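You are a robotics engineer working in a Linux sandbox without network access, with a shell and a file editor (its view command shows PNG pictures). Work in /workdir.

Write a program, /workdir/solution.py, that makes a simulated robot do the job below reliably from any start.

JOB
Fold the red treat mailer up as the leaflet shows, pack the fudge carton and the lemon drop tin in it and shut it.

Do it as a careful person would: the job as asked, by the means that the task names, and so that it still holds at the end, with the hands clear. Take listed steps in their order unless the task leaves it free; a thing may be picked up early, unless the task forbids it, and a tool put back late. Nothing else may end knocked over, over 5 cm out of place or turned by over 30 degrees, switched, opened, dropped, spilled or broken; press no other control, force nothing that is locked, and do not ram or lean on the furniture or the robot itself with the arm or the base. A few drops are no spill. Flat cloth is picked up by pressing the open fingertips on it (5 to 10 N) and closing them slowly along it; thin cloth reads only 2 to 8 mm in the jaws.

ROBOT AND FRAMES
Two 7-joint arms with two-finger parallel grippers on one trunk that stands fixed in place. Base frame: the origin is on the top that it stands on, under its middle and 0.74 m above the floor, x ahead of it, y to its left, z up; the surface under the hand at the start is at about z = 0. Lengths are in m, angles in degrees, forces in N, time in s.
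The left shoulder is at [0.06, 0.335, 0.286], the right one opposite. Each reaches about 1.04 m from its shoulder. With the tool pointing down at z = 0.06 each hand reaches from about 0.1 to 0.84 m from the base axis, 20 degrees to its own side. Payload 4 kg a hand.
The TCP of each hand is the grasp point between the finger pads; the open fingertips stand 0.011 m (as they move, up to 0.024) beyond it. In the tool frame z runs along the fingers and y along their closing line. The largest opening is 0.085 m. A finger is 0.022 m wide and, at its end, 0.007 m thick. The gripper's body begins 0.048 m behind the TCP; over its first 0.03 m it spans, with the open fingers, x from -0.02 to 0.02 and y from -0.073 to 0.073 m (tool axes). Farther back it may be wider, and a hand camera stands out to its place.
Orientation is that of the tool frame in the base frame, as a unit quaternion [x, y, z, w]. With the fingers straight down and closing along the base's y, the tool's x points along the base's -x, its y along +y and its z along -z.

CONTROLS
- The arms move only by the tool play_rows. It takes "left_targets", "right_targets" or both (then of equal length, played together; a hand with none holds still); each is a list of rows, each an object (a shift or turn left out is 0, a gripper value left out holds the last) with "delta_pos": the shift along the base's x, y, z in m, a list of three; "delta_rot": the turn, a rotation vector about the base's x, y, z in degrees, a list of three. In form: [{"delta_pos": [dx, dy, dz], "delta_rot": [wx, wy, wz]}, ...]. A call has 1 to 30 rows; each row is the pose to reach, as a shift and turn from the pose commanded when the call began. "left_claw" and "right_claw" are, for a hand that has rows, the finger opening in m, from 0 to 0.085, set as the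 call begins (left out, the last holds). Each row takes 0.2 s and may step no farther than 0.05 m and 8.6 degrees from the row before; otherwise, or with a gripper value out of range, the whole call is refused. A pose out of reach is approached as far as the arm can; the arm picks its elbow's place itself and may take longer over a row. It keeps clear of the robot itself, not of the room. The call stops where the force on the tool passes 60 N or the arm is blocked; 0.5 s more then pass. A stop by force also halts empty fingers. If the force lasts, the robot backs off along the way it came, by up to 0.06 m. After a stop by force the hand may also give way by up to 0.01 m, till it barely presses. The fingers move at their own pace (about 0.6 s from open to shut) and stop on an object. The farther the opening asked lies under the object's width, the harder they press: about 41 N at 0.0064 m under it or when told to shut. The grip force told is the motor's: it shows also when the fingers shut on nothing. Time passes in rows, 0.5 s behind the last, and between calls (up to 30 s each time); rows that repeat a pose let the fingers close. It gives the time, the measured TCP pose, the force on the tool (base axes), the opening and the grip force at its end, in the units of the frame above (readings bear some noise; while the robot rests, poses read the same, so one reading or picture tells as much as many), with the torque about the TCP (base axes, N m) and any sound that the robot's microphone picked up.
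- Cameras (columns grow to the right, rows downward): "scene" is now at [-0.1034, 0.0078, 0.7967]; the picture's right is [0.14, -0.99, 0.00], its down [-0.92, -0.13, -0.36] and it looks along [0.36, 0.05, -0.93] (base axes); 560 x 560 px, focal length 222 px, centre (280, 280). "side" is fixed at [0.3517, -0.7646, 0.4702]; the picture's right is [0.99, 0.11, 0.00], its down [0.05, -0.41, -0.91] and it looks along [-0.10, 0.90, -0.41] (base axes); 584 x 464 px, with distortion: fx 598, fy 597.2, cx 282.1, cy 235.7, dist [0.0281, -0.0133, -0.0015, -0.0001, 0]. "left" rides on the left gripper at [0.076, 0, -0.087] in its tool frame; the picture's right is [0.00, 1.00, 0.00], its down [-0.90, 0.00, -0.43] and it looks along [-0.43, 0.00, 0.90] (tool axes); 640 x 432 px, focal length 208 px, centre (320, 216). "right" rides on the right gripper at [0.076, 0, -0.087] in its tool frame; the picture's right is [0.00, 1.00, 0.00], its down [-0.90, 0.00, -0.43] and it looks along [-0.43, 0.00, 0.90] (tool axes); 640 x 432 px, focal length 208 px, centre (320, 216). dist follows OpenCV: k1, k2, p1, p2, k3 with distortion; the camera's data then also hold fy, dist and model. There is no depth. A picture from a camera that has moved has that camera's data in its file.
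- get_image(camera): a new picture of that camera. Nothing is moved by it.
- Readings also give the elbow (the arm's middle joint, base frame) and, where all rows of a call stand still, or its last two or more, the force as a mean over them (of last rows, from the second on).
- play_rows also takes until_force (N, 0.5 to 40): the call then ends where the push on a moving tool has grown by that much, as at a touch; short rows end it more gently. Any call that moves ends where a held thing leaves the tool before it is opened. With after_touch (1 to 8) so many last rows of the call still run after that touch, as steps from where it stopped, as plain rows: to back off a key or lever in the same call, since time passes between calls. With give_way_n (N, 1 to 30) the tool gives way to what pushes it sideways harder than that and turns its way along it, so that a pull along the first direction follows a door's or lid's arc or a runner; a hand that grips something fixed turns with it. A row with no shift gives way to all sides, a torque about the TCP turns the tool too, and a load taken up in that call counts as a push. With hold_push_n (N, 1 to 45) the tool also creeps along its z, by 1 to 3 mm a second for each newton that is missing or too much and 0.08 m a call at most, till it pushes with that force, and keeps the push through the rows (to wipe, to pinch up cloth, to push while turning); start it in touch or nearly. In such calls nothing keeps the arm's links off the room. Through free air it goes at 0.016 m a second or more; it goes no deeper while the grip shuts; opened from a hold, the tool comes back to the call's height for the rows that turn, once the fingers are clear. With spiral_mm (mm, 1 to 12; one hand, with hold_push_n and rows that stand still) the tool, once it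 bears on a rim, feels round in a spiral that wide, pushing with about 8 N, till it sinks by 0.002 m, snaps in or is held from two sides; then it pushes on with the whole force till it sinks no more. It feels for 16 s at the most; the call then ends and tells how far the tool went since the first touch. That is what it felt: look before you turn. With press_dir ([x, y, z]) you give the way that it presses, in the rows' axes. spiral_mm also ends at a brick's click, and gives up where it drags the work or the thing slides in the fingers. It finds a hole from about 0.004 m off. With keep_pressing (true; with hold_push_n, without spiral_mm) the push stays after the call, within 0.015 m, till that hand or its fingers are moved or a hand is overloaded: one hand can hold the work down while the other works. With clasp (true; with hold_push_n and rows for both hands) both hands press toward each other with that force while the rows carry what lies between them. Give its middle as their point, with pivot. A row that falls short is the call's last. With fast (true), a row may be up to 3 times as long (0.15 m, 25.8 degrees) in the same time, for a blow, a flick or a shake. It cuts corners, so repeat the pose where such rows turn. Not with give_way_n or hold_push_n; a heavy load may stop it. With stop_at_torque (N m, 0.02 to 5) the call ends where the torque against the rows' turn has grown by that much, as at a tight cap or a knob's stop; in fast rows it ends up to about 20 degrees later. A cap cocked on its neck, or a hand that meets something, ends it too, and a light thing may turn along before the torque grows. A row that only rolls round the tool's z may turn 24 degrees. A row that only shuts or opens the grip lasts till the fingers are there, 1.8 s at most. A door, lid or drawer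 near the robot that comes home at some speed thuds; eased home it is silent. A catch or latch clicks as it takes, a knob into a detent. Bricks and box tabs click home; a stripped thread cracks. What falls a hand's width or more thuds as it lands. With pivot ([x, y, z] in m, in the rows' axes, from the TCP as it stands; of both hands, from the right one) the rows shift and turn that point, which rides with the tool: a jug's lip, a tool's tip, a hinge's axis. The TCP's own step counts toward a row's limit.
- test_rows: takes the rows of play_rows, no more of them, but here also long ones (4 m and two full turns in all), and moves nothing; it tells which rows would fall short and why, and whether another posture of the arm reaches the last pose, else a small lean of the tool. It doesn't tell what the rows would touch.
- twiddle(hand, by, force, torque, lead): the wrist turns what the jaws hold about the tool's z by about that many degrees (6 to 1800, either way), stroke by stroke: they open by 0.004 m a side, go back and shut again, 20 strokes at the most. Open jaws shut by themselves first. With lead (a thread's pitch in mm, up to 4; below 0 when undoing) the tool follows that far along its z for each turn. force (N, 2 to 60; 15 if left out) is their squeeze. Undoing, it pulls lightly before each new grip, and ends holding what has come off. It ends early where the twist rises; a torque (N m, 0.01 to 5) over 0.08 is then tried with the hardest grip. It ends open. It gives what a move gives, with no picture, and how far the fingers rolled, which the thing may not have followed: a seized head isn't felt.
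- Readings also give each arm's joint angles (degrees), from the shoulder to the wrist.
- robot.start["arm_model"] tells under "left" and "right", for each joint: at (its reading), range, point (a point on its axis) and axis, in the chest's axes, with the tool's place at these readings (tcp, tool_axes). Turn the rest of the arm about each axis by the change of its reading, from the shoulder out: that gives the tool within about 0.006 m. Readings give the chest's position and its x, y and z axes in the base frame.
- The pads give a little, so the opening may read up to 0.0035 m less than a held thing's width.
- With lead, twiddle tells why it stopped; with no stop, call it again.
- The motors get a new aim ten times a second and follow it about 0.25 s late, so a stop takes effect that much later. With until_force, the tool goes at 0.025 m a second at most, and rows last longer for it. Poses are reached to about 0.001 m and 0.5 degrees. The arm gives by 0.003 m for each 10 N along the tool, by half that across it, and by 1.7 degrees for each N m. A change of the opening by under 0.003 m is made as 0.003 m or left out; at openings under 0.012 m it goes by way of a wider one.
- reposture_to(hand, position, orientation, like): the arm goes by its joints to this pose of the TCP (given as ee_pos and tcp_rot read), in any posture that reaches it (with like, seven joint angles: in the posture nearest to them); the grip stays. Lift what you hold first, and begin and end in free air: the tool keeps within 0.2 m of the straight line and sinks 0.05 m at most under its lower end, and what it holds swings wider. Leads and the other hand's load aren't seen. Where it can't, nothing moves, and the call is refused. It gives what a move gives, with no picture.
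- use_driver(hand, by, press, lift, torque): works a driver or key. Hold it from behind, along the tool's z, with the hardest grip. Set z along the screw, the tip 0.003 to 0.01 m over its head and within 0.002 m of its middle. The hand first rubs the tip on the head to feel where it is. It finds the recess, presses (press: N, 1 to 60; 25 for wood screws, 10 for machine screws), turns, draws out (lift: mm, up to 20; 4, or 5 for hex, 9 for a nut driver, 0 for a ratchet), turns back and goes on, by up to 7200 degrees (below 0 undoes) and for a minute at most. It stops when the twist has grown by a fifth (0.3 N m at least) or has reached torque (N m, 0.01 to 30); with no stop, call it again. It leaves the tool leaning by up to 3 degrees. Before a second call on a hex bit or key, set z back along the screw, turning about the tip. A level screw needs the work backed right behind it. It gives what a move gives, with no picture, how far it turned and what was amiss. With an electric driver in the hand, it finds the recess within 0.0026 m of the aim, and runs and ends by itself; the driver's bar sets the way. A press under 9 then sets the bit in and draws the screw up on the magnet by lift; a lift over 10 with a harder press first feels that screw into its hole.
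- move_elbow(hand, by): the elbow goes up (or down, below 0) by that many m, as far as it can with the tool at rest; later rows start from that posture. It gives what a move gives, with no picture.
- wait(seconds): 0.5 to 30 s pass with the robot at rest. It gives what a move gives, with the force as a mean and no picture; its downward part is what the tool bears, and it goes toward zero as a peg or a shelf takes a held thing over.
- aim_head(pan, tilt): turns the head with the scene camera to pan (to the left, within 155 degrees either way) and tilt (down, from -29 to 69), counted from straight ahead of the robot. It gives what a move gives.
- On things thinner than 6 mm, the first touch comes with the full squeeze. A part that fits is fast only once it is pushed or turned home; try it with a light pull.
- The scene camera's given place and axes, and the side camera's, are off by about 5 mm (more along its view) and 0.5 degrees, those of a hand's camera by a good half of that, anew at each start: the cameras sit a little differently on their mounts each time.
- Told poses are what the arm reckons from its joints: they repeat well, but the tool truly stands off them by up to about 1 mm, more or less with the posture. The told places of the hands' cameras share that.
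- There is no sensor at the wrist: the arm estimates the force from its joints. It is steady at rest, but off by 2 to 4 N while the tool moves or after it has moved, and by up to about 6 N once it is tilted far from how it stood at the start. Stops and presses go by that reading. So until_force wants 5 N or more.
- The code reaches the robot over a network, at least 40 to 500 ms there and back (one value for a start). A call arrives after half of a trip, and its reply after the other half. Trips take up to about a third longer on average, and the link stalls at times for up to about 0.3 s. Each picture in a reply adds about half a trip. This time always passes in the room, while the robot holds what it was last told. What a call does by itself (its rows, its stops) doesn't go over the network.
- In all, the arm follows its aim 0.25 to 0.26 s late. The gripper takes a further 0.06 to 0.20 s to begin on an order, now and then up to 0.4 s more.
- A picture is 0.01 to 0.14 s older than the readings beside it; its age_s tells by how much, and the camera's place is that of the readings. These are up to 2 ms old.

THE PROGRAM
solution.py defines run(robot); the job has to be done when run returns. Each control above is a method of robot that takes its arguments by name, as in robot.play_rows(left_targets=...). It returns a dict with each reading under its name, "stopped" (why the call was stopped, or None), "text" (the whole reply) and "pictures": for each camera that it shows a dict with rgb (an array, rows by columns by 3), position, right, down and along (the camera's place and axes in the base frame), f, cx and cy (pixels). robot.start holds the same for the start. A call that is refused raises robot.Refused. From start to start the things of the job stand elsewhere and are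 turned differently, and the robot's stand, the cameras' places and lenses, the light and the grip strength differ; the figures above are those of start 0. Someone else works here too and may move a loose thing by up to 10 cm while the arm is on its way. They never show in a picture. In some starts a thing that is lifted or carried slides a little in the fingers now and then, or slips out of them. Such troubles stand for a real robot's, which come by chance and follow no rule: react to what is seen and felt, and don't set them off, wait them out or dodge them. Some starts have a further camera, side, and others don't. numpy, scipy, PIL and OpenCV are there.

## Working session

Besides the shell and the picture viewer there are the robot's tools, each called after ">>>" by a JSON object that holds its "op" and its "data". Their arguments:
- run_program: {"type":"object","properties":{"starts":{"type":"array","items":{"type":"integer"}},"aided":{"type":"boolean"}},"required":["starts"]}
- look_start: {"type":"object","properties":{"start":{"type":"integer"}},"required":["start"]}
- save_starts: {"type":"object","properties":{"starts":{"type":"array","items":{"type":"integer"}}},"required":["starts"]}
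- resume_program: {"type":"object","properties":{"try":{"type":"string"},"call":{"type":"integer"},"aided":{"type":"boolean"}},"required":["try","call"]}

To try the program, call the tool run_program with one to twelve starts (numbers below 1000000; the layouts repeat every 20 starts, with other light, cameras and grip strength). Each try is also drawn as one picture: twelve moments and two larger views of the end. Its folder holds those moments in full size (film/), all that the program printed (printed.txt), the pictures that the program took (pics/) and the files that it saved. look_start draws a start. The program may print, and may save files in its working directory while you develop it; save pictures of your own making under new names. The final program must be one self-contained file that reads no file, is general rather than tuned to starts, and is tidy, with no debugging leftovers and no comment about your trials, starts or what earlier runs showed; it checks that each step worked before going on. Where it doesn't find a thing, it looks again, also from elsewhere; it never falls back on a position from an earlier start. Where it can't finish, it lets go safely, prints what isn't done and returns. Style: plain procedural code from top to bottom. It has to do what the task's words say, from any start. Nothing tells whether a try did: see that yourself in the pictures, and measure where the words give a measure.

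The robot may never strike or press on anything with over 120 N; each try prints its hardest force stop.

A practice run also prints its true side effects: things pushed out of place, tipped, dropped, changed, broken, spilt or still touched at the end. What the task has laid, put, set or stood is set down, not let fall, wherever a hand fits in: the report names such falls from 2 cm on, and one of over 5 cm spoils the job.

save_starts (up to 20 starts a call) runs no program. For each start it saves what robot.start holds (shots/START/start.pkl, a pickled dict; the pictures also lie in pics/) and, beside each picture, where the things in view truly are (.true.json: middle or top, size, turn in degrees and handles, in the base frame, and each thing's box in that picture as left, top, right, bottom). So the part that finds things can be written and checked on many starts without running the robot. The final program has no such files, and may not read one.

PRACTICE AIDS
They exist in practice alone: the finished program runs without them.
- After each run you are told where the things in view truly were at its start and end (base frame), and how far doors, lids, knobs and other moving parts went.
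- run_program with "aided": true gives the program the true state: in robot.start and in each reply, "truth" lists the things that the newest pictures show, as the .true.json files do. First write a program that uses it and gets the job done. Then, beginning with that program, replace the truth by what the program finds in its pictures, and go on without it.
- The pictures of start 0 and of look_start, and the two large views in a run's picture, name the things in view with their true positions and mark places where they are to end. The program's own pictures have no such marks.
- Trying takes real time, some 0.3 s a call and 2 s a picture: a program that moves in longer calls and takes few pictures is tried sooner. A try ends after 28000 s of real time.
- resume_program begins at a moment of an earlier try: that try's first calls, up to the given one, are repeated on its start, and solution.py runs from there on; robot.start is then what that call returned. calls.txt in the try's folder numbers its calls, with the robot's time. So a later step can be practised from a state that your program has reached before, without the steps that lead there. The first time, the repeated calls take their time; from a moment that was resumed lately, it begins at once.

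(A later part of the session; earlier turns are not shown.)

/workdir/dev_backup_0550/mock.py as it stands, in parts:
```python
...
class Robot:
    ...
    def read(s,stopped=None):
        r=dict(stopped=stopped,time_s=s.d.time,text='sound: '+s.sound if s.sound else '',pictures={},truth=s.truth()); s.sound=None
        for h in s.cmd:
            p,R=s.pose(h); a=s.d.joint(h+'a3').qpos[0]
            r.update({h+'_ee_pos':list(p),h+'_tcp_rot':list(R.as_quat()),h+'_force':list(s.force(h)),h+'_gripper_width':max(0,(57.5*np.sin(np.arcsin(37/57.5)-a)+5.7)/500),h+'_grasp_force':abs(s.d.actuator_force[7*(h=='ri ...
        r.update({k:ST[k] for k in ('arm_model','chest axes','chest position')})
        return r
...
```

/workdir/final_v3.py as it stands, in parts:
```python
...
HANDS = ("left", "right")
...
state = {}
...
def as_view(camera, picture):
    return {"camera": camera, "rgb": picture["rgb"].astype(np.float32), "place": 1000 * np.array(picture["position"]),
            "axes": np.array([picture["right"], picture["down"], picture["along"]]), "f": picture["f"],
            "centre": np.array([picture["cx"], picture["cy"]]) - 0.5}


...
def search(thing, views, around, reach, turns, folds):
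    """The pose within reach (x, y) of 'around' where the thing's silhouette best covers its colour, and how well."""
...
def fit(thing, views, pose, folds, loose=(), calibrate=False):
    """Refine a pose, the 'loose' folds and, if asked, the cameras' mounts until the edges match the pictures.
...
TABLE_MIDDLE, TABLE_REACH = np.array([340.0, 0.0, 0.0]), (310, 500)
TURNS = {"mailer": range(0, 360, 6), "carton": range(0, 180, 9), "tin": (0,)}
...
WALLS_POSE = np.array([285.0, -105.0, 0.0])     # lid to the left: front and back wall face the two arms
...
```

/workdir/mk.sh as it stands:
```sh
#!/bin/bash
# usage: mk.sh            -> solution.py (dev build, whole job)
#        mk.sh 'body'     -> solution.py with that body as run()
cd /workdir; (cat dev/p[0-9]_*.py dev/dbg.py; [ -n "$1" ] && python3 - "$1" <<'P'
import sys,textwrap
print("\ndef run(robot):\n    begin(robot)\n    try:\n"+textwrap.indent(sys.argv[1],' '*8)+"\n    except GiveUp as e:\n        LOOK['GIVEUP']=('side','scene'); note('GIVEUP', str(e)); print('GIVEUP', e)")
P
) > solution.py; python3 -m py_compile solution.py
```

View /workdir/v.png

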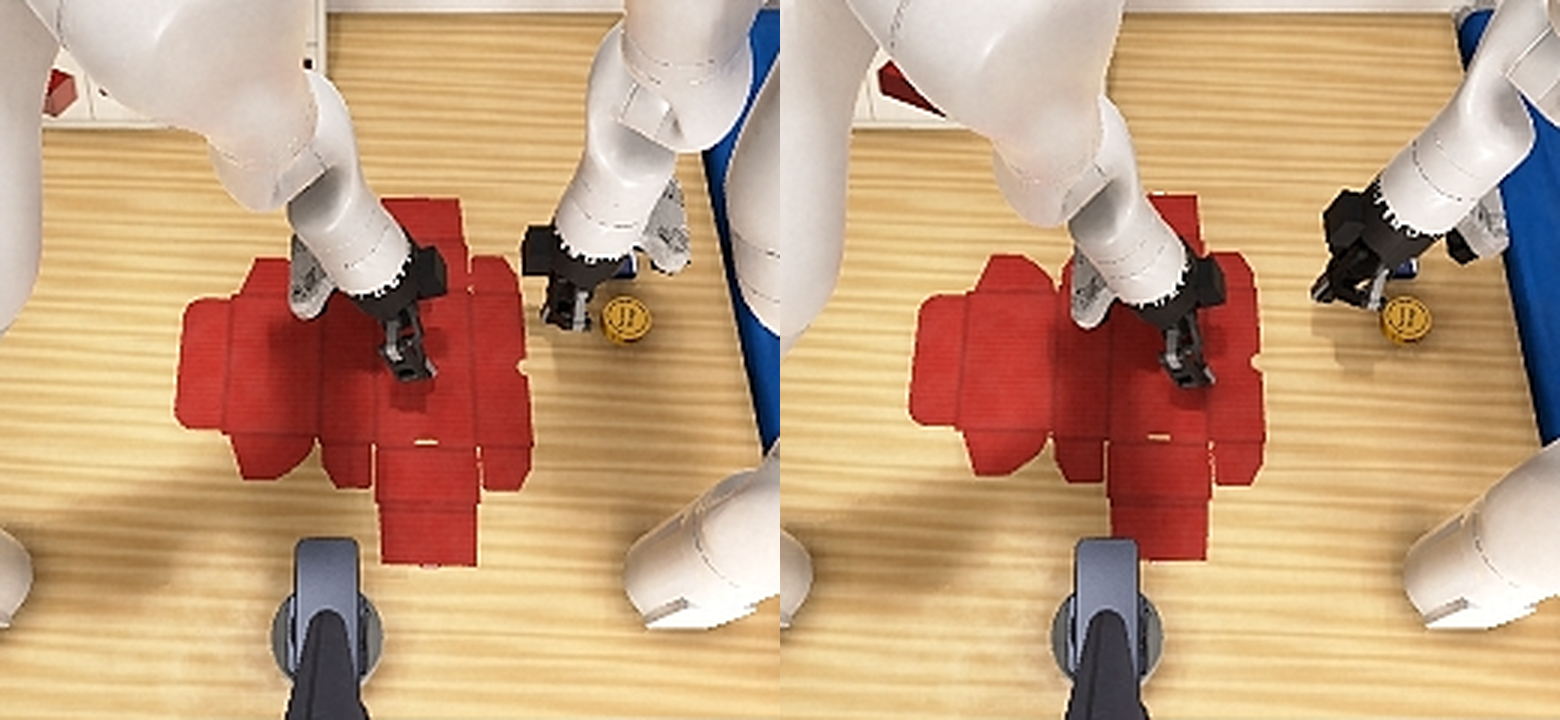

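```bash
cd /workdir && cat dev/dbg.py | sed -n 1,175p
```

```text
# ---- development only
import json
SHORT = {"front wall": "fw", "back wall": "bw", "lid": "lid", "tuck flap": "tf"}
def short(truth):
    seen = {}
    for t in truth or []:
        n = t["name"].replace("red treat mailer ", "")
        seen[SHORT.get(n, "".join(w[0] for w in n.split()) if "now" in t and " " in n else n)] = t
    return seen
MOCK = lambda: "touch" in vars(state["robot"])
def true_now(cams=("side",)):
    seen = {}
    for c in cams: seen.update(short(state["robot"].get_image(camera=c).get("truth")))
    return seen
def say(s):
    if MOCK(): print(s)
    else:
        with open("notes.txt", "a") as f: f.write(s + "\n")
def describe(T):
    s = ""; m = T.get("red treat mailer")
    if m and "box" in state:
        d = turned(1000 * np.array(m["centre"][:2]) - state["box"][:2], -state["box"][2])
        s += " | off %.1f %.1f %.1f tilt %d" % (*d, wrap(m["yaw"] - state["box"][2]), m["tilt"])
        for n in ("fudge carton", "lemon drop tin"):
            if n in T:
                d = turned(1000 * (np.array(T[n]["centre"][:2]) - m["centre"][:2]), -m["yaw"])
                if np.abs(d).max() < 110: s += " %s(%.0f %.0f z%.0f a%.0f)" % (n[0], *d, 1000 * T[n]["centre"][2], wrap(2 * (T[n]["yaw"] - m["yaw"])) / 2)
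    return s + " " + " ".join("%s=%.0f" % (n, t["now"]) for n, t in sorted(T.items()) if abs(t.get("now", 0)) > 1.5 and re.search(ONLY[0], n))
def note(what, *vals, T=None):
    r = state["reading"]
    s = " ".join(str(np.round(v, 1)) if not isinstance(v, (str, bool, np.bool_)) else str(v) for v in vals)
    if T is None and (MOCK() or what in LOOK): T = true_now(LOOK.get(what, ("side",)))
    if T: s += describe(T)
    if MOCK():
        s += " || " + " ".join("%s~%s:%.0f" % (a.replace("left_", "L").replace("right_", "R"), b, f) for (a, b), f in state["robot"].touch.items() if f > .5 and not ("pad" in a and b in ("floor", "table", "fw", "tf", "bw", "lid"))); state["robot"].touch.clear()
        if ELB[0]: s += " E " + " ".join("%s%d..%d q6>%d" % (h[0], *e) for h, e in state["robot"].elb.items() if e[0] < 999); state["robot"].elb = dict.fromkeys(HANDS, (999, -999, 999))
    elif ELB[0]:
        s += " | e %d %d" % (100 * r["left_elbow"][1], 100 * r["right_elbow"][1])
    say("%4.0f #%d %s %s" % (r["time_s"], CALLS[0], what, s))
def watch(tag):
    TAG[0] = tag; T = true_now(("scene", "left", "right")); TAG[0] = ""
    note("@" + tag, T=T); return T
LONG = {'floor': 'floor', 'fw': 'front', 'bw': 'back', 'lid': 'lid', 'tf': 'tuck'}
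for _a, _m in (('r', '+'), ('l', '-')): LONG.update({_a + 'fe': 'front ear' + _m, _a + 'be': 'back ear' + _m, _a + 'lw': 'wing' + _m, _a + 'ow': 'outer' + _m, _a + 'wt': 'top' + _m, _a + 'iw': 'inner' + _m})
BRIEF = {v: k for k, v in LONG.items()}
def recent():
    T = {}
    for t in RECENT[-3:]: T.update(short(t))
    return T
def note_located(pose, bent, loose, shares):
    old, state["box"] = state["box"], pose
    note("LOC", (100 * shares).astype(int), "moved", np.r_[turned((pose - old)[:2], -old[2]), wrap(pose[2] - old[2])], *("%s~%d" % (BRIEF[n], bent[n]) for n in loose), T=recent())
    state["box"] = old
def note_fold(name, scores):
    note("FOLD", "%s~%d" % (BRIEF[name], state["folds"][name]), (scores - scores.min()).astype(int) if len(scores) < 5 else "", T=recent())
    t = recent().get(BRIEF[name])
    if t and abs(t["now"] - state["folds"][name]) > 25: say("     > WRONG %s" % name)
def note_negative(side):
    pass
def true_box(cams=("scene",)):
    m = true_now(cams)["red treat mailer"]
    state["box"] = np.array([1000 * m["centre"][0], 1000 * m["centre"][1], m["yaw"]])
def item_error(name, place):
    t = recent().get({"carton": "fudge carton", "tin": "lemon drop tin", "ring": "lemon drop tin"}[name.split()[-1]])
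    return np.r_[place[:2] - 1000 * np.array(t["centre"][:2]), wrap(2 * (place[2] - t["yaw"])) / 2 * ("carton" in name)] if t else "?"
def note_begin(robot):
    state["robot"] = robot if "touch" in vars(robot) else trace(robot)
def begin(robot):
    state.update(robot=robot, reading=robot.start, pose={}, clicks=0, shift=np.zeros(3), folds={}, items={}, grips={}, mounts={c: np.zeros(6) for c in ("scene",) + HANDS}, arms=robot.start.get("arm_model") or ARMS)
    note_begin(robot)
    for h in HANDS: state["pose"][h] = measured(h)
    if "touch" in vars(robot):
        for h in HANDS: state["pose"][h][3] = -180 if h == "left" else 180
        def true_item(name):
            t = true_now()[{"carton": "fudge carton", "tin": "lemon drop tin"}[name]]
            return np.array([1000 * t["centre"][0], 1000 * t["centre"][1], t["yaw"]])
        def m_find(names, hands=HANDS):
            fly({hand: over(hand, lookout(hand), 250) for hand in hands}); state["items"].update({n: true_item(n) for n in names})
        def m_locate(*loose):
            T = true_now(); m = T["red treat mailer"]; old = state["box"]
            state["box"] = np.array([1000 * m["centre"][0], 1000 * m["centre"][1], old[2] + wrap(m["yaw"] - old[2])])
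            state["folds"].update({n: T[BRIEF[n]]["now"] for n in loose})
            note("LOC", state["box"] - old); return np.hypot(*(state["box"] - old)[:2]) + 2 * abs(state["box"][2] - old[2])
        def m_fold(name, views=None, angles=range(0, 100, 5)):
            a = true_now()[BRIEF[name]]["now"] if name != "floor" else 9 * np.sign(angles[-1]); state["folds"][name] = min(angles, key=lambda x: abs(x - a)); note("FOLD", name, a); return state["folds"][name]
        globals().update(find_items=m_find, item_near=lambda v, n, a, r=0: true_item(n.split()[-1]), locate=m_locate, measure_fold=m_fold, look=lambda *c: [{"place": np.zeros(3)} for _ in c])
LOOK = {k: ('scene',) for k in ('GIVEUP', 'lowered', 'straight', 'guided', 'entered', 'home', 'dragged', 'swept')}; ONLY = ['.']; ELB = [0]; TAG = [""]; RECENT = []; CALLS = [0]
def err(*hands):
    return " ".join("%s d%s z%.1f F%s" % (h[0].upper(), np.round((measured(h) - state["pose"][h])[:3], 1), measured(h)[2], np.round(force(h)).astype(int)) for h in hands or HANDS)
def trace(robot):
    def wrapped(n):
        def call(**k):
            r = getattr(robot, n)(**k); CALLS[0] += 1
            if n == "get_image":
                RECENT.append(r.get("truth"))
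                with open("looks.jsonl", "a") as f: f.write(json.dumps(dict(n=CALLS[0], tag=TAG[0], items={k: list(v) for k, v in state["items"].items()}, camera=k["camera"], truth=r.get("truth"), box=list(state.get("box", [])), folds=state["folds"], mounts={c: list(m) for c, m in state["mounts"].items()}), default=float) + "\n")
            elif r["stopped"] or "sound" in r["text"].lower(): say("     > #%d %s %s" % (CALLS[0], (r["stopped"] or "")[:80], " ".join(l[:70] for l in r["text"].split("\n") if "sound" in l.lower())))
            if n == "play_rows" and not r["stopped"]:
                for h in HANDS:
                    d = np.linalg.norm(1000 * np.array(r[h + "_ee_pos"]) - state["pose"][h][:3])
                    if d > 3 + np.linalg.norm(r[h + "_force"]) / 1.8 and "hold_push_n" not in k: say("     > #%d SHORT %s %.0f %s" % (CALLS[0], h, d, " ".join(l[:260] for l in r["text"].split("\n") if not re.match("(left|right|time|chest|head|pict)", l))))
            return r
        return call
    class Proxy:
        def __getattr__(s, n): return wrapped(n) if n not in ("Refused", "start") else getattr(robot, n)
    return Proxy()
ARMS = {'left': {'at': [1.15, 17.63, -34.16, 82.27, 9.88, 83.07, 144.77], 'range': [[-175.0, 175.0], [-126.0, 126.0], [-175.0, 175.0], [2.0, 145.0], [-175.0, 175.0], [-117.0, 117.0], [-175.0, 175.0]], 'point': [[0.06, 0.33, -0.1283], [0.0601, 0.3354, 0.0], [0.1239, 0.3405, 0.2005], [0.1841, 0.334, 0.4021], [0.3496, 0.2094, 0.3782], [0.4354, 0.1486, 0.3654], [0.4354, 0.1484, 0.198]], 'axis': [[0.0, 0.0, -1.0], [0.02, 0.9998, 0.0], [0.3028, -0.0061, 0.9531], [0.5516, 0.8166, -0.17], [0.8109, -0.5727, -0.1202], [0.577, 0.8168, 0.0003], [0.0006, 0.0, -1.0]], 'slides': [False, False, False, False, False, False, False], 'tcp': [0.4355, 0.1484, 0.0559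], 'tool_axes': [[-1.0, 0.0001, -0.0006], [0.0001, 1.0, 0.0], [0.0006, 0.0, -1.0]]}, 'right': {'at': [-17.6, 15.78, -50.48, 88.52, 12.21, 81.33, 146.36], 'range': [[-175.0, 175.0], [-126.0, 126.0], [-175.0, 175.0], [2.0, 145.0], [-175.0, 175.0], [-117.0, 117.0], [-175.0, 175.0]], 'point': [[0.06, -0.33, -0.1283], [0.0584, -0.3351, 0.0], [0.111, -0.3585, 0.2025], [0.1622, -0.3705, 0.4063], [0.3306, -0.251, 0.3767], [0.4177, -0.1928, 0.3611], [0.4179, -0.1923, 0.1936]], 'axis': [[0.0, 0.0, 1.0], [0.3023, 0.9532, 0.0], [-0.2592, 0.0822, -0.9623], [-0.5152, 0.831, 0.2098], [-0.8233, -0.5479, 0.1481], [-0.5539, 0.8326, 0.0007], [-0.0019, -0.0021, 1.0]], 'slides': [False, False, False, False, False, False, False], 'tcp': [0.4182, -0.192, 0.0516], 'tool_axes': [[-1.0, 0.0, -0.0019], [0.0, 1.0, 0.0021], [0.0019, 0.0021, -1.0]]}}
def recall(mounts=None, **k):
    state.update(k)
    if mounts: state["mounts"] = {c: np.array(m) for c, m in mounts.items()}
```

```bash
cd /workdir && ./mk.sh "view = survey(); find_items(WIDTHS); side, state['shift'] = choose_side(view); park_items(side); place_blank()
play0=play
def loud(rows,jaws,carrying=False,**o):
    r=play0(rows,jaws,carrying,**o); note('   play', err(), opening('left'), state['reading']['stopped'] or ''); return r
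globals().update(play=loud)
fold_front_wall(); watch('front')"
```

```text
(no output)
```

>>> {"op": "run_program", "data": {"starts": [505], "aided": true}}

```text
start 505: the program ran to its end; ended at 108 s after 76 calls; force stops 0; side effects: treat box is still touched; picture: runs/088_start505/film.png
truly, at the start (base frame, m): red treat mailer middle [0.249, 0.139, 0.002], turned -96.0 degrees; fudge carton middle [0.251, -0.114, 0.009], turned -162.0 degrees; red treat mailer inside top [0.253, 0.138, 0.003], turned -96.0 degrees; lemon drop tin middle [0.362, -0.204, 0.009], turned 10.0 degrees; red treat mailer left lid wing middle [0.418, 0.225, 0.002], turned to 0.0 degrees (shut 90.0, open 0.0); red treat mailer lid middle [0.407, 0.123, 0.002], turned to -0.0 degrees (shut 90.0, open 0.0); red treat mailer tuck flap middle [0.482, 0.115, 0.002], turned to -0.0 degrees (shut 90.0, open 0.0); red treat mailer left back ear middle [0.339, 0.243, 0.002], turned to 0.0 degrees (shut 90.0, open 0.0); red treat mailer back wall middle [0.329, 0.131, 0.002], turned to -0.0 degrees (shut 90.0, open 0.0); red treat mailer right lid wing middle [0.397, 0.02, 0.002], turned to 0.0 degrees (shut 90.0, open 0.0); red treat mailer right back ear middle [0.316, 0.019, 0.002], turned to 0.0 degrees (shut 90.0, open 0.0); mailer leaflet middle [0.699, 0.212, 0.133], turned -91.0 degrees; red treat mailer left outer wall middle [0.261, 0.261, 0.002], turned to -0.0 degrees (shut 90.0, open 0.0); red treat mailer right inner wall middle [0.23, -0.046, 0.002], turned to -0.0 degrees (shut 90.0, open 0.0); red treat mailer left wall top middle [0.264, 0.293, 0.002], turned to -0.0 degrees (shut 90.0, open 0.0); red treat mailer right wall top middle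 [0.233, -0.015, 0.002], turned to -0.0 degrees (shut 90.0, open 0.0)
truly, at the end (base frame, m): red treat mailer middle [0.289, -0.102, 0.002], turned -1.0 degrees; fudge carton middle [0.441, -0.32, 0.009], turned 180.0 degrees; red treat mailer inside top [0.289, -0.098, 0.003], turned -1.0 degrees; lemon drop tin middle [0.336, -0.319, 0.009], turned -10.0 degrees; red treat mailer front wall middle [0.288, -0.155, 0.03], turned to 87.0 degrees (shut 90.0, open 0.0); red treat mailer back wall middle [0.29, -0.022, 0.002], turned to 0.1 degrees (shut 90.0, open 0.0); red treat mailer right outer wall middle [0.411, -0.105, 0.002], turned to 0.1 degrees (shut 90.0, open 0.0); red treat mailer right front ear middle [0.399, -0.162, 0.029], turned to -12.5 degrees (shut 90.0, open 0.0); red treat mailer right back ear middle [0.402, -0.025, 0.002], turned to 0.1 degrees (shut 90.0, open 0.0); red treat mailer right wall top middle [0.443, -0.105, 0.002], turned to 0.1 degrees (shut 90.0, open 0.0); red treat mailer left outer wall middle [0.166, -0.1, 0.002], turned to 0.0 degrees (shut 90.0, open 0.0); red treat mailer left front ear middle [0.176, -0.158, 0.029], turned to -12.5 degrees (shut 90.0, open 0.0); red treat mailer left back ear middle [0.178, -0.021, 0.002], turned to 0.0 degrees (shut 90.0, open 0.0); red treat mailer lid middle [0.291, 0.057, 0.002], turned to -0.0 degrees (shut 90.0, open 0.0); red treat mailer right inner wall middle [0.475, -0.106, 0.002], turned to 0.0 degrees (shut 90.0, open 0.0); red treat mailer right lid wing middle [0.395, 0.055, 0.002], turned to 0.1 degrees (shut 90.0, open 0.0)
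truly, parts that move: red treat mailer left lid wing turns from 90 (shut) to 0 (open) degrees: 0 at the start, 0 to 0.1 on the way, 0.1 at the end; red treat mailer lid turns from 90 (shut) to 0 (open) degrees: -0 at the start, -0 to -0 on the way, -0 at the end; red treat mailer tuck flap turns from 90 (shut) to 0 (open) degrees: -0 at the start, -0 to -0 on the way, 0 at the end; red treat mailer left back ear turns from 90 (shut) to 0 (open) degrees: 0 at the start, 0 to 0 on the way, 0 at the end; red treat mailer back wall turns from 90 (shut) to 0 (open) degrees: -0 at the start, -0 to 0.1 on the way, 0.1 at the end; red treat mailer right lid wing turns from 90 (shut) to 0 (open) degrees: 0 at the start, 0 to 0.1 on the way, 0.1 at the end; red treat mailer right back ear turns from 90 (shut) to 0 (open) degrees: 0 at the start, 0 to 0.1 on the way, 0.1 at the end; red treat mailer left outer wall turns from 90 (shut) to 0 (open) degrees: -0 at the start, -0 to -0 on the way, 0 at the end
```

```bash
cd /workdir && tail -32 runs/088_start505/notes.txt | cut -c1-200; sed -n 45,76p runs/088_start505/calls.txt | paste - - - -
```

```text
     > #20 stopped in row 4 (right hand): the force on the tool changed by as much as was a 
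  26 #21 lowered R d[0. 0. 0.] z24.9 F[-1  2  0] | off -1.3 1.0 -0.3 tilt 0 
  31 #26 items carton 149.8 [ 1.5 -2.5  0. ] tin 202.5 [-2. -1. -0.]
  34 #28 near tin 72.6 [100.] [ 0.5 -1.  -0. ] [-0.8 -1.  -0. ]
  38 #31 picked 50.4 0 0.0 R d[-0.2 -0.  -0.2] z23.6 F[0 1 1]
     > #33 stopped in row 4 (right hand): the force on the tool changed by as much as was a 
  41 #34 lowered R d[0. 0. 0.] z23.9 F[-1  0  0] | off -1.3 1.0 -0.3 tilt 0 
  46 #39 items carton 151.7 [ 1.5 -2.5  0. ] tin 182.2 [-1. -1.  0.]
  46 #42 LOC [98 99 94] moved [-0.2 -0.2  0. ] | off -1.1 1.2 -0.3 tilt 0 
  52 #46 LOC [72 85 78] moved [-0.6  0.4  0.1] | off -0.5 0.8 -0.5 tilt 0 
  52 #46 cage 26 {'left': (-82, 202, 0, (9, 9)), 'right': (137, -53, 90, (9, 9))} [ 285. -105.    0.]
  61 #48 shoved L d[-0.8 -0.  -0.5] z75.7 F[ 1 -3  0] R d[0.1 0.2 0.5] z76.7 F[ 0  1 -1]
  62 #52 LOC [81 88 70] moved [ 2.6  2.7 -1.1] | off 0.4 0.4 0.1 tilt 0 
  72 #55    play L d[ 0.1 -0.  -0.1] z37.6 F[-1  1 -1] R d[-0.4 -0.  -0.2] z43.8 F[-1  0  0] 85.3 
  72 #58 LOC [76 57 33] moved [ 0.2 -1.8  0.2] | off 0.2 2.1 -0.1 tilt 0 
  74 #59    play L d[ 0.8 -0.2 10.6] z16.6 F[-4  8 20] R d[-0.2  0.3  0.1] z44.1 F[-1  0  0] 85.6 
  75 #60    play L d[ 0.8 -0.2 14.5] z16.5 F[-5 10 29] R d[-0.2  0.3  0.2] z44.2 F[-1  0  0] 85.6 
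  76 #61    play L d[ 0.8 -0.3 14.5] z16.5 F[-5 11 29] R d[-0.1  0.3 -0.3] z29.7 F[-2  0  1] 85.6 
  77 #62    play L d[ 0.9 -0.3 14.5] z16.5 F[-5 10 29] R d[-0.  -0.4 -0. ] z23.7 F[0 0 0] 85.6 
  81 #63    play L d[ 1.  -0.2 14.5] z16.5 F[-5 11 29] R d[-0.1 -0.3 -0.7] z52.0 F[  0 -12   1] 85.6 
  81 #63 lift R d[0. 0. 0.] z52.0 F[  0 -12   1] -0.3
     > #64 SHORT right 5 
  82 #64    play L d[ 1.  -0.3 14.5] z16.5 F[-5 11 29] R d[0.1 5.1 0.9] z30.9 F[0 0 1] 85.6 
  83 #65    play L d[ 1.  -0.3 14.5] z16.5 F[-5 10 28] R d[-0.   0.1 -0.1] z29.9 F[ 0  2 -1] 85.6 
  84 #66    play L d[ 1.  -0.3 14.5] z16.5 F[-5 10 28] R d[-0.4 -0.4 -0.1] z24.4 F[ 0  0 -1] 85.6 
  88 #67    play L d[ 1.1 -0.3 14.4] z16.4 F[-5 10 29] R d[-0.4  7.  -0.6] z47.0 F[-2 -5 -4] 85.6 
  88 #67 lift R d[0. 0. 0.] z47.0 F[-2 -5 -4] 7.0
 104 #70    play L d[ 1.3 -0.4 14.4] z16.4 F[-4 10 28] R d[ 1.2 -0.3  2.9] z45.7 F[ 0 -6  7] 85.6 
 106 #71    play L d[ 1.4 -0.5 14.6] z16.6 F[-4 10 28] R d[0.5 1.6 1.1] z87.5 F[ 1  0 -1] 85.6 
 107 #72    play L d[ 1.4 -0.5 14.6] z16.6 F[-4 10 28] R d[-0.2  0.5 -1. ] z85.4 F[0 0 0] 85.6 
 107 #73 FOLD fw~90  | off 1.2 2.1 -0.1 tilt 0 fw=87 lfe=-12 rfe=-12
 107 #76 @front  | off 1.2 2.1 -0.1 tilt 0 fw=87 lfe=-12 rfe=-12
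45 51.7 s get_image	46 51.8 s get_image	47 58.8 s play_rows	48 60.9 s play_rows
49 61.7 s play_rows	50 61.8 s get_image	51 61.9 s get_image	52 62.0 s get_image
53 63.9 s reposture_to	54 68.1 s reposture_to	55 72.4 s play_rows	56 72.5 s get_image
57 72.6 s get_image	58 72.7 s get_image	59 74.3 s play_rows	60 75.1 s play_rows
61 76.2 s play_rows	62 77.2 s play_rows	63 81.0 s play_rows	64 82.2 s play_rows
65 83.0 s play_rows	66 83.7 s play_rows	67 87.5 s play_rows	68 94.1 s play_rows
69 100.7 s play_rows	70 104.3 s play_rows	71 106.2 s play_rows	72 107.0 s play_rows
73 107.1 s get_image	74 107.2 s get_image	75 107.3 s get_image	76 107.5 s get_image
```

```bash
cd /workdir && cat > x.py <<'E'
import json,sys,numpy as np
from PIL import Image
exec(open('final_v3.py').read())
def load(run,n,c):
    j=json.load(open(f'runs/{run}/pics/{n:03d}_{c}.json')); j['rgb']=np.array(Image.open(f'runs/{run}/pics/{n:03d}_{c}.png').convert('RGB'))
    return as_view(c,j)
R='087_start505'
state.update(mounts={c:np.zeros(6) for c in ('scene',*HANDS)},folds={})
views=[load(R,9,'scene'),load(R,10,'left'),load(R,11,'right'),load(R,5,'left'),load(R,6,'right')]
guess,_=search("mailer", views[:3], TABLE_MIDDLE, TABLE_REACH, TURNS["mailer"], {})
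box,_,sh=fit("mailer", views, guess, {}, calibrate=True); print(box,sh)
box=WALLS_POSE
for n in (56,63):
    v=[load(R,n,'scene'),load(R,n+1,'left'),load(R,n+2,'right')]
    found,_=search("mailer", v[:1], box, (130,130), range(-36,37,6), {})
    res=[fit("mailer", v, s, {}, ()) for s in (box,found)]
    print([(r[0].round(2),r[2].round(2)) for r in res])
    box=max(res,key=lambda r:r[2].sum()+r[2][0])[0]
print({c:m.round(3).tolist() for c,m in state['mounts'].items()}, box.round(3).tolist())
E
head -c 600 runs/087_start505/pics/009_scene.json; python3 x.py
```

```text
{"position": [-0.1018, 0.0, 0.7975], "right": [0.0001, -1.0, 0.0], "down": [-0.9272, -0.0001, -0.3745], "along": [0.3745, 0.0, -0.9272], "f": 278.5, "cx": 280.0, "cy": 280.0, "age_s": 0.027}[248.02054304 137.86469932 264.30691181] [0.97652582 0.97737557 0.91402715 0.94478528 0.97727273]
[(array([ 286.35, -103.31,   -0.99]), array([0.81, 0.85, 0.71])), (array([ 286.35, -103.31,   -0.99]), array([0.81, 0.85, 0.71]))]
[(array([ 286.53, -104.39,   -0.88]), array([0.79, 0.57, 0.34])), (array([ 286.53, -104.39,   -0.88]), array([0.79, 0.57, 0.34]))]
{'scene': [-0.825, 1.028, 1.044, -0.211, -0.089, 0.011], 'left': [-2.28, 0.266, 1.546, -0.02, -0.197, -0.008], 'right': [-3.13, -2.63, 5.221, 0.024, -0.406, -0.151]} [286.528, -104.389, -0.879]
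```

```bash
cd /workdir && ./mk.sh "recall({'scene': [-0.825, 1.028, 1.044, -0.211, -0.089, 0.011], 'left': [-2.28, 0.266, 1.546, -0.02, -0.197, -0.008], 'right': [-3.13, -2.63, 5.221, 0.024, -0.406, -0.151]}, box=np.array([286.528, -104.389, -0.879]))
say(robot.start['text'][:1500]); note('now', err(), measured('left'), measured('right')); watch('x')"
```

```text
(no output)
```

>>> {"op": "resume_program", "data": {"try": "087_start505", "call": 61, "aided": true}}

```text
start 505: the program ran to its end; ended at 78 s after 3 calls; force stops 1, the hardest at 60 N; side effects: treat box is still touched; picture: runs/089_start505/film.png
truly, at the start (base frame, m): red treat mailer middle [0.249, 0.139, 0.002], turned -96.0 degrees; fudge carton middle [0.251, -0.114, 0.009], turned -162.0 degrees; red treat mailer inside top [0.253, 0.138, 0.003], turned -96.0 degrees; lemon drop tin middle [0.362, -0.204, 0.009], turned 10.0 degrees; red treat mailer left lid wing middle [0.418, 0.225, 0.002], turned to 0.0 degrees (shut 90.0, open 0.0); red treat mailer lid middle [0.407, 0.123, 0.002], turned to -0.0 degrees (shut 90.0, open 0.0); red treat mailer tuck flap middle [0.482, 0.115, 0.002], turned to -0.0 degrees (shut 90.0, open 0.0); red treat mailer left back ear middle [0.339, 0.243, 0.002], turned to 0.0 degrees (shut 90.0, open 0.0); red treat mailer back wall middle [0.329, 0.131, 0.002], turned to -0.0 degrees (shut 90.0, open 0.0); red treat mailer right lid wing middle [0.397, 0.02, 0.002], turned to 0.0 degrees (shut 90.0, open 0.0); red treat mailer right back ear middle [0.316, 0.019, 0.002], turned to 0.0 degrees (shut 90.0, open 0.0); mailer leaflet middle [0.699, 0.212, 0.133], turned -91.0 degrees; red treat mailer left outer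 wall middle [0.261, 0.261, 0.002], turned to -0.0 degrees (shut 90.0, open 0.0); red treat mailer right inner wall middle [0.23, -0.046, 0.002], turned to -0.0 degrees (shut 90.0, open 0.0); red treat mailer left wall top middle [0.264, 0.293, 0.002], turned to -0.0 degrees (shut 90.0, open 0.0); red treat mailer right wall top middle [0.233, -0.015, 0.002], turned to -0.0 degrees (shut 90.0, open 0.0)
truly, at the end (base frame, m): red treat mailer middle [0.288, -0.099, 0.002], turned 0.0 degrees; fudge carton middle [0.441, -0.319, 0.009], turned -180.0 degrees; red treat mailer inside top [0.288, -0.095, 0.003], turned 0.0 degrees; lemon drop tin middle [0.337, -0.32, 0.009], turned -10.0 degrees; red treat mailer front wall middle [0.287, -0.18, 0.002], turned to 0.0 degrees (shut 90.0, open 0.0); red treat mailer right front ear middle [0.399, -0.179, 0.002], turned to 0.2 degrees (shut 90.0, open 0.0); red treat mailer back wall middle [0.288, -0.019, 0.002], turned to 0.0 degrees (shut 90.0, open 0.0); red treat mailer right outer wall middle [0.41, -0.101, 0.002], turned to 0.3 degrees (shut 90.0, open 0.0); red treat mailer right back ear middle [0.401, -0.021, 0.002], turned to 0.2 degrees (shut 90.0, open 0.0); red treat mailer right wall top middle [0.443, -0.101, 0.002], turned to 0.1 degrees (shut 90.0, open 0.0); red treat mailer left outer wall middle [0.165, -0.098, 0.002], turned to 0.4 degrees (shut 90.0, open 0.0); red treat mailer left front ear middle [0.175, -0.178, 0.002], turned to 0.0 degrees (shut 90.0, open 0.0); red treat mailer left back ear middle [0.176, -0.019, 0.002], turned to 0.3 degrees (shut 90.0, open 0.0); red treat mailer right inner wall middle [0.474, -0.101, 0.002], turned to 0.0 degrees (shut 90.0, open 0.0); red treat mailer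 lid middle [0.289, 0.06, 0.002], turned to -0.1 degrees (shut 90.0, open 0.0); red treat mailer right lid wing middle [0.392, 0.059, 0.002], turned to 0.1 degrees (shut 90.0, open 0.0)
truly, parts that move: red treat mailer left lid wing turns from 90 (shut) to 0 (open) degrees: 0 at the start, 0 to 0 on the way, 0 at the end; red treat mailer lid turns from 90 (shut) to 0 (open) degrees: -0 at the start, -0.1 to -0 on the way, -0.1 at the end; red treat mailer tuck flap turns from 90 (shut) to 0 (open) degrees: -0 at the start, -0 to 0.1 on the way, 0.1 at the end; red treat mailer left back ear turns from 90 (shut) to 0 (open) degrees: 0 at the start, 0 to 0.3 on the way, 0.3 at the end; red treat mailer back wall turns from 90 (shut) to 0 (open) degrees: -0 at the start, -0 to -0 on the way, 0 at the end; red treat mailer right lid wing turns from 90 (shut) to 0 (open) degrees: 0 at the start, 0 to 0.1 on the way, 0.1 at the end; red treat mailer right back ear turns from 90 (shut) to 0 (open) degrees: 0 at the start, 0 to 0.2 on the way, 0.2 at the end; red treat mailer left outer wall turns from 90 (shut) to 0 (open) degrees: -0 at the start, -0 to 0.4 on the way, 0.4 at the end
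```

```bash
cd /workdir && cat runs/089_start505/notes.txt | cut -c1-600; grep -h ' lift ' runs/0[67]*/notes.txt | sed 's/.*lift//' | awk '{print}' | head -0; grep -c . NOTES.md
```

```text
time_s: 78.0
left_ee_pos: [0.3128, -0.0997, 0.0173]
left_tcp_rot: [0.696, 0.684, -0.157, 0.153]
left_force: [-1.3, 1.7, 0.4]
left_torque: [-0.19, -0.32, -0.01]
left_gripper_width: 0.0853
left_grasp_force: 0.5
left_joint angles: [68.4, 45.5, 27.5, 118.2, -93.9, 34.9, -53.1]
left_elbow: [0.1769, 0.0511, 0.5789]
right_ee_pos: [0.3352, -0.223, 0.0243]
right_tcp_rot: [-0.698, 0.716, -0.009, -0.006]
right_force: [0.9, 0.6, -0.4]
right_torque: [-0.18, 0.24, -0.1]
right_gripper_width: 0.0
right_grasp_force: 26.4
right_joint angles: [50.3, 37.0, 38.3, 135.6, -57.6, 24.8, -54.3]
right_elbow: [0.2291, -0.1372, 0.619]
right joints allow a turn about the tool's z of: [70.0, -360.0]
chest position: [0.0, 0.0, 0.2858]
chest axes: [[1.0, 0.0, 0.0], [0.0, 1.0, 0.0], [0.0, 0.0, 1.0]]
head pan, tilt: [0.0, 68.0]
stops so far: 1, the hardest at 60 N
stopped in row 4 (left hand): the force on the tool passed its limit at 60 N (the readings are from after the stop); the commanded pose is now the measured one
  78 #0 now L d[0. 0. 0.] z17.3 F[-1  2  0] R d[0. 0. 0.] z24.3 F[1 1 0] [312.8 -99.7  17.3  89.    0.5  25.3] [ 3.352e+02 -2.230e+02  2.430e+01 -9.150e+01 -2.000e-01  1.200e+00]
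  78 #3 @x  | off 1.4 5.4 0.9 tilt 0 
47
```

```bash
cd /workdir && sed -n 290,460p dev/p5_fold.py; sed -n 135,300p dev/p3_items.py
```

```text
                        outside(side, 0, 25, 20)]}, 150.0)
            state["folds"][name + " ear" + mark] = 85
        fly({hand: [outside(side, -20, 100, 15), outside(side, -45, 150, 0, 135)]})
        locate("back")
        views = look("scene", hand)
        todo = [name for name in todo if measure_fold(name + " ear" + mark, views, (-10, 5, 85)) < 85]
        if not todo:
            return
    raise GiveUp("an ear does not stay folded in")


def fold_all_ears():
    fold_ears(-1)
    hold_front_wall(-1)
    let_front_wall_go(1)
    set_elbow("left", 140, outside(1, -60, 170, 15, 170))
    slide_box(-1, SIDES_POSE + (0, -30, 0))
    fold_ears(1)


# ---------------------------------------------------------------- the side walls

def side_pose(side, x, z, lean, aside, jaws=0.0, y=-4.0):
    """Fingers astride a side wall, the gripping face of the outer fingertip at x, z; 'aside' clears the lid."""
    return at(hand_at(side), (x * side, y, z), -90, (lean * side, -aside), jaws=jaws, nose=(0, -side * jaws / 2))


def tilted(pose, side, angle):
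    """A holding pose after the box has been tipped up about the bottom edge of that end."""
    yaw = state["box"][2]
    edge = np.r_[state["box"][:2] + 94.0 * side * unit(yaw), 0.0]
    swing = Rotation.from_rotvec(np.r_[unit(yaw + 90), 0.0] * angle * side, degrees=True)
    return pose_from(edge + swing.apply(pose[:3] - edge), swing * orientation(pose), pose[3])


def get_under_flap(side):
    """One hand tips the box by its lid, so that the other can put its fingers under that side's flap."""
    hand, holder = hand_at(side), hand_at(-side)
    for attempt in range(4):
        move_lid(-side, 77, 84, 3)
        grip = state["pose"][holder]
        fly({hand: over(hand, side_pose(side, 236, 13, 27, 0), 50)}, jaws={hand: 0})
        go(holder, [tilted(grip, -side, angle) for angle in (3, 6, 9)], 40.0)
        tipped = abs(measure_fold("floor", angles=side * np.arange(12))) >= 7
        if tipped:
            go(hand, [side_pose(side, 208, 12, 33, 0)], 60.0)
        go(holder, [tilted(grip, -side, angle) for angle in (6, 3, 1.5, 0.5, 0)], 40.0)
        state["folds"]["floor"] = 0
        note("under", err())
        # Fingers that met the flap's cut edge are pushed aside by it.
        if tipped and holds_card(holder) and np.hypot(*(measured(hand) - state["pose"][hand])[:2]) < 3.5:
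            return
        fly({hand: [side_pose(side, 240, 13, 27, 0), side_pose(side, 240, 90, 20, 0)]}, 100.0)
        let_lid_go(-side)
        locate("back", "lid")
        hold_lid(-side, 77, 84)
        locate()
    raise GiveUp("the fingers do not get under a side flap")


def curl_side(side):
    """Carry that side's flap up and bend it in over the ears."""
    hand, mark = hand_at(side), MARKS[side]

    def way(*knots):
        return [side_pose(side, *knot) for knot in knots]
    for attempt in range(3):
        get_under_flap(side)
        go(hand, way((197, 37, 33, 0), (184, 57, 32, 0), (160, 80, 32, 3), (125, 94, 32, 10), (90, 96, 28, 16),
                     (62, 89, 20, 20)), 80.0)
        move_lid(-side, 87, 92, 3)
        go(hand, way((48, 72, 8, 22), (45, 54, 0, 22), (48, 42, 0, 22), (54, 31, 0, 22), (60, 26, 0, 22)),
           80.0, pause=4.0)
        note("curled", err(hand))
        fly({hand: way((47, 45, 0, 22), (50, 75, 8, 22), (75, 100, 18, 18), (130, 118, 18, 10))}, 110.0)
        state["folds"].update({"top" + mark: 56, "inner" + mark: 30})
        if measure_fold("outer" + mark) >= 25:
            locate("outer" + mark)
            return
        state["folds"].update({"top" + mark: 0, "inner" + mark: 0})
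        fly({hand: way((236, 110, 27, 0))})
        locate()
    raise GiveUp("a side flap does not come up")


def roll_side(side):
    """Roll the inner wall over the ears and pinch it to the outer wall; gives how thick the whole wall then is."""
    hand = hand_at(side)
    fly({hand: [side_pose(side, 165, 80, 42, 4, 85), side_pose(side, 155, 32, 48, 4, 85)]}, jaws={hand: 85})
    go(hand, [side_pose(side, x, z, 48, 4, 85) for x, z in ((124, 21), (114, 28), (105, 32), (95, 34))], 70.0)
    for jaws in (77, 69, 61, 54, 48, 42, 36, 30):
        lean, aside = np.interp(jaws, [12, 42, 50], [0, 38, 48]), np.interp(jaws, [12, 50], [22, 4])
        go(hand, [side_pose(side, 95.5, 34, lean, aside, jaws)], 60.0, jaws=jaws)
    note("half", opening(hand), err(hand))

    # The tab has to ride over the floor, which takes a pinch low down.
    go(hand, [side_pose(side, 95.5, 28, 9, 20, 30), side_pose(side, 95.5, 20, 0, 22, 30)], 40.0)
    for jaws in (24, 18, 12):
        go(hand, [side_pose(side, 95.5, 20, 0, 22, jaws)], 60.0, jaws=jaws)
    for attempt in range(4):
        set_jaws(hand, 0)
        if opening(hand) < 10.5:
            break
        set_jaws(hand, opening(hand) + 5)
    go(hand, [side_pose(side, 94, 12, 0, 22, 9)], 20.0)
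    thickness = opening(hand)
    note("down", thickness, err(hand), state["clicks"])
    go(hand, [side_pose(side, 94.5, 17, 0, 22, 9)], 30.0, jaws=20)
    fly({hand: [side_pose(side, 90, 76, 0, 22)]}, 100.0)
    return thickness


def close_side(side):
    """Roll that side's wall and press it home from above, until its tab clicks into the floor."""
    hand, mark, clicks = hand_at(side), MARKS[side], state["clicks"]
    for attempt in range(3):
        if 8 < roll_side(side) < 10.5:
            set_jaws(hand, 0, 0.2)
            press(hand, side_pose(side, 89, 66, 0, 22), 28)
            note("pressed", err(hand), state["clicks"])
        fly({hand: [side_pose(side, 89, 80, 0, 22)]})
        state["folds"].update({"outer" + mark: 90, "top" + mark: 94, "inner" + mark: 86})
        if state["clicks"] > clicks:
            return
        fly({hand: [side_pose(side, 150, 118, 18, 10)]})
        locate()
    raise GiveUp("the tab of a side wall does not click home")


def hold_side(side):
    """Pinch a finished side wall."""
    hand = hand_at(side)
    for attempt in range(3):
        set_jaws(hand, 36, 0.2)
        go(hand, [side_pose(side, 90, 80, 0, 22, y=-14), side_pose(side, 90, 30, 0, 22)], 120.0)
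        set_jaws(hand, 0)
        note("side gripped", opening(hand), err(hand))
        if holds_card(hand):
            return
        set_jaws(hand, 50)
        fly({hand: [side_pose(side, 90, 90, 0, 22, y=-14)]}, 120.0)
        locate()
    raise GiveUp("the side wall does not come into the fingers")


def fold_sides():
    """The hands take turns: one holds the box while the other works on its own end."""
    locate("back", "lid")
    hold_lid(1, 77, 82)
    let_front_wall_go(-1)
    slide_box(1, SIDES_POSE + (0, 30, 0))
    curl_side(-1)
    hold_lid(-1, 87, 92)
    move_lid(1, 87, 92)
    let_lid_go(1)
    slide_box(-1, SIDES_POSE + (0, -30, 0))
    curl_side(1)
    close_side(1)
    hold_side(1)
    move_lid(-1, 89, 90)
    let_lid_go(-1)
    slide_box(1, SIDES_POSE + (0, 30, 0))
    close_side(-1)
    set_jaws("left", 26, 0.2)
    fly({hand_at(end): [raised(state["pose"][hand_at(end)], 55), side_pose(end, 150, 130, 15, 15)] for end in (1, -1)})
    state["folds"].update(back=89.5, lid=0)
    locate("lid")
        pose = item_pose(hand, name, place, *grip)
        wrist = pose[:3] + orientation(pose).apply([0, 0, -310])
        return min(np.linalg.norm(wrist - SHOULDERS[hand]) - 272, wrist[0] - 60, 0)
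    return max(((turn, pitch, 0.8 * max(pitch - 30, 0) * unit(bearing - turn)[1])
                for turn in turns for pitch in range(0, 43, 3)), key=room)


def pick(hand, name):
    """Grip an item where the hand's own camera sees it; gives the hand's pitch, or None if the box is in the way."""
    for attempt in range(6):
        if hemmed_in(name):
            return None
        place = state["items"][name]
        turn, pitch, roll = reach_for(hand, name, place)
        hover = raised(item_pose(hand, name, place, turn, pitch, roll), 50)
        fly({hand: over(hand, hover, 120)}, jaws={hand: 80})
        seen = item_near(*look(hand), name, place)
        if seen is None:
            find_items([name], [hand])
            continue
        state["items"][name], spin = seen, wrap(2 * (seen[2] - turn)) / 2 * (name == "carton")
        if np.linalg.norm(seen[:2] - place[:2]) > 20 or abs(spin) > 20:
            continue
        pose = item_pose(hand, name, seen, turn + spin, pitch, roll)
        pose[3] = hover[3] + spin
        fly({hand: [raised(pose, 20)]}, 100.0)
        if go(hand, [pose], 25.0, until_force=15):
            set_jaws(hand, 0, 0.6)
            note("picked", opening(hand), pitch, roll, err(hand))
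            if 12 < opening(hand) < WIDTHS[name] + 5:
                return pitch
            set_jaws(hand, 80)
    raise GiveUp("the %s does not come into the fingers" % name)


def carry(hand, way, speed=200.0, **options):
    """Take what the hand holds along waypoints; False if it has slipped out."""
    done = play({hand: in_rows(state["pose"][hand], way, speed)}, {}, carrying=True, **options)
    held = "left the tool" not in (state["reading"]["stopped"] or "") and opening(hand) > 12
    if held and not done and not options:
        raise GiveUp("the %s hand was stopped: %s" % (hand, state["reading"]["stopped"]))
    return held


def set_down(hand, name, way, pose):
    """Carry the held item along a way, lower it to a pose until it touches, and let go; False if it slipped out."""
    held = carry(hand, way + [raised(pose, 12)]) and carry(hand, [raised(pose, -4)], 20.0, until_force=9)
    here = state["pose"][hand]
    state["items"][name] = (here[:3] + orientation(here).apply([0, 0, 14])) * (1, 1, 0) + (0, 0, here[3])
    note("lowered" if held else "SLIPPED", err(hand))
    go(hand, [raised(here, 2)], 20.0, jaws=WIDTHS[name] + 6, pause=0.4)
    return held


def parking_spot(name, lane):
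    """A spot in the lane that is clear of the other item and of the blank."""
    other = state["items"]["tin" if name == "carton" else "carton"][:2]
    blank = np.vstack([points[:, :2] for points, _ in sheets("mailer", state["box"], {})])
    places = (440, 465, 335, 310) if name == "carton" else (335, 310, 440, 465, 280, 490)
    spots = [np.array([x, lane + np.sign(lane) * out, 0]) for out in (0, 40) for x in places]
    return max(spots, key=lambda spot: min(np.linalg.norm(spot[:2] - other) - 92,
                                           np.linalg.norm(spot[:2] - blank, axis=1).min() - 55, 0))


def park_items(side):
    """Set the items aside, out of the way of the folding and near the hand that will pack them."""
    hand, lane = hand_at(side), side * 320.0 + 0.7 * state["shift"][1]
    for attempt in range(10):
        astray = [name for name, (x, y, _) in state["items"].items() if side * (y - lane) < -20 or not 265 < x < 505]
        if not astray:
            return
        name = astray[0]
        if side * state["items"][name][1] < 50:
            fly({hand_at(-side): [np.array([370.0, state["items"][name][1] - 210 * side, 330.0, 0.0, 0.0, 0.0])]})
        pitch, spot = pick(hand, name), parking_spot(name, lane)
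        pose = item_pose(hand, name, spot, reach_for(hand, name, spot)[0], pitch)
        up, across, _ = over(hand, pose, pose[2] + 28)
        set_down(hand, name, [up, up + (across - up) * (0.4, 0.4, 0, 0, 0, 0), across], pose)
        find_items(WIDTHS)
    raise GiveUp("the items cannot be set aside")
```

```bash
cd /workdir && python3 - <<'E'
import glob,re,collections,numpy as np
S=collections.defaultdict(list)
for f in sorted(glob.glob('runs/0[6-8]*/notes.txt')):
    for l in open(f):
        m=re.match(r'\s*\d+ #\d+ (\w+)',l)
        if not m: continue
        for h,F in re.findall(r'([LR]) d\[[^\]]*\] z[-\d.]+ F\[([^\]]*)\]',l):
            S[m.group(1),h].append(np.linalg.norm([float(x) for x in F.split()]))
for k,v in sorted(S.items()):
    if max(v)>25: print(k,len(v),np.percentile(v,[0,50,90,100]).round())
E
grep -l 'passed its limit' runs/*/notes.txt | head -20; grep -h 'passed its limit' runs/0[5-8]*/notes.txt | head
```

```text
('drawn', 'R') 29 [28. 31. 34. 37.]
('ear', 'L') 52 [ 0.  2.  4. 37.]
('eased', 'R') 29 [28. 31. 34. 37.]
('home', 'L') 17 [ 2. 13. 16. 52.]
('pressed', 'L') 25 [20. 24. 26. 26.]
('pressed', 'R') 20 [20. 24. 26. 29.]
('swung', 'R') 30 [26. 36. 41. 43.]
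('x', 'L') 5 [ 1.  3. 21. 32.]
('x', 'R') 5 [ 1. 29. 37. 42.]
runs/069_start18/notes.txt
runs/069_start2/notes.txt
runs/089_start505/notes.txt
     > #334 stopped in row 2 (left hand): the force on the tool passed its limit at 77 N (th 
 514 #335 GIVEUP the left hand was stopped: stopped in row 2 (left hand): the force on the tool passed its limit at 77 N (the readings are from after the stop); the commanded pose is now the measured one | off 1.4 -13.3 0.2 tilt 26 f(29 31 z21 a0) bw=87 fw=91 lid=5 lwt=91 rbe=89 rfe=89 riw=88 row=90 rwt=91 tf=131
     > #321 stopped in row 1 (left hand): the force on the tool passed its limit at 81 N (th 
 523 #322 GIVEUP the left hand was stopped: stopped in row 1 (left hand): the force on the tool passed its limit at 81 N (the readings are from after the stop); the commanded pose is now the measured one | off 2.4 -9.3 2.8 tilt 15 f(30 30 z17 a0) bw=83 fw=88 lid=-3 lwt=86 rbe=90 rfe=89 riw=93 row=90 rwt=86 tf=30
stopped in row 4 (left hand): the force on the tool passed its limit at 60 N (the readings are from after the stop); the commanded pose is now the measured one
```

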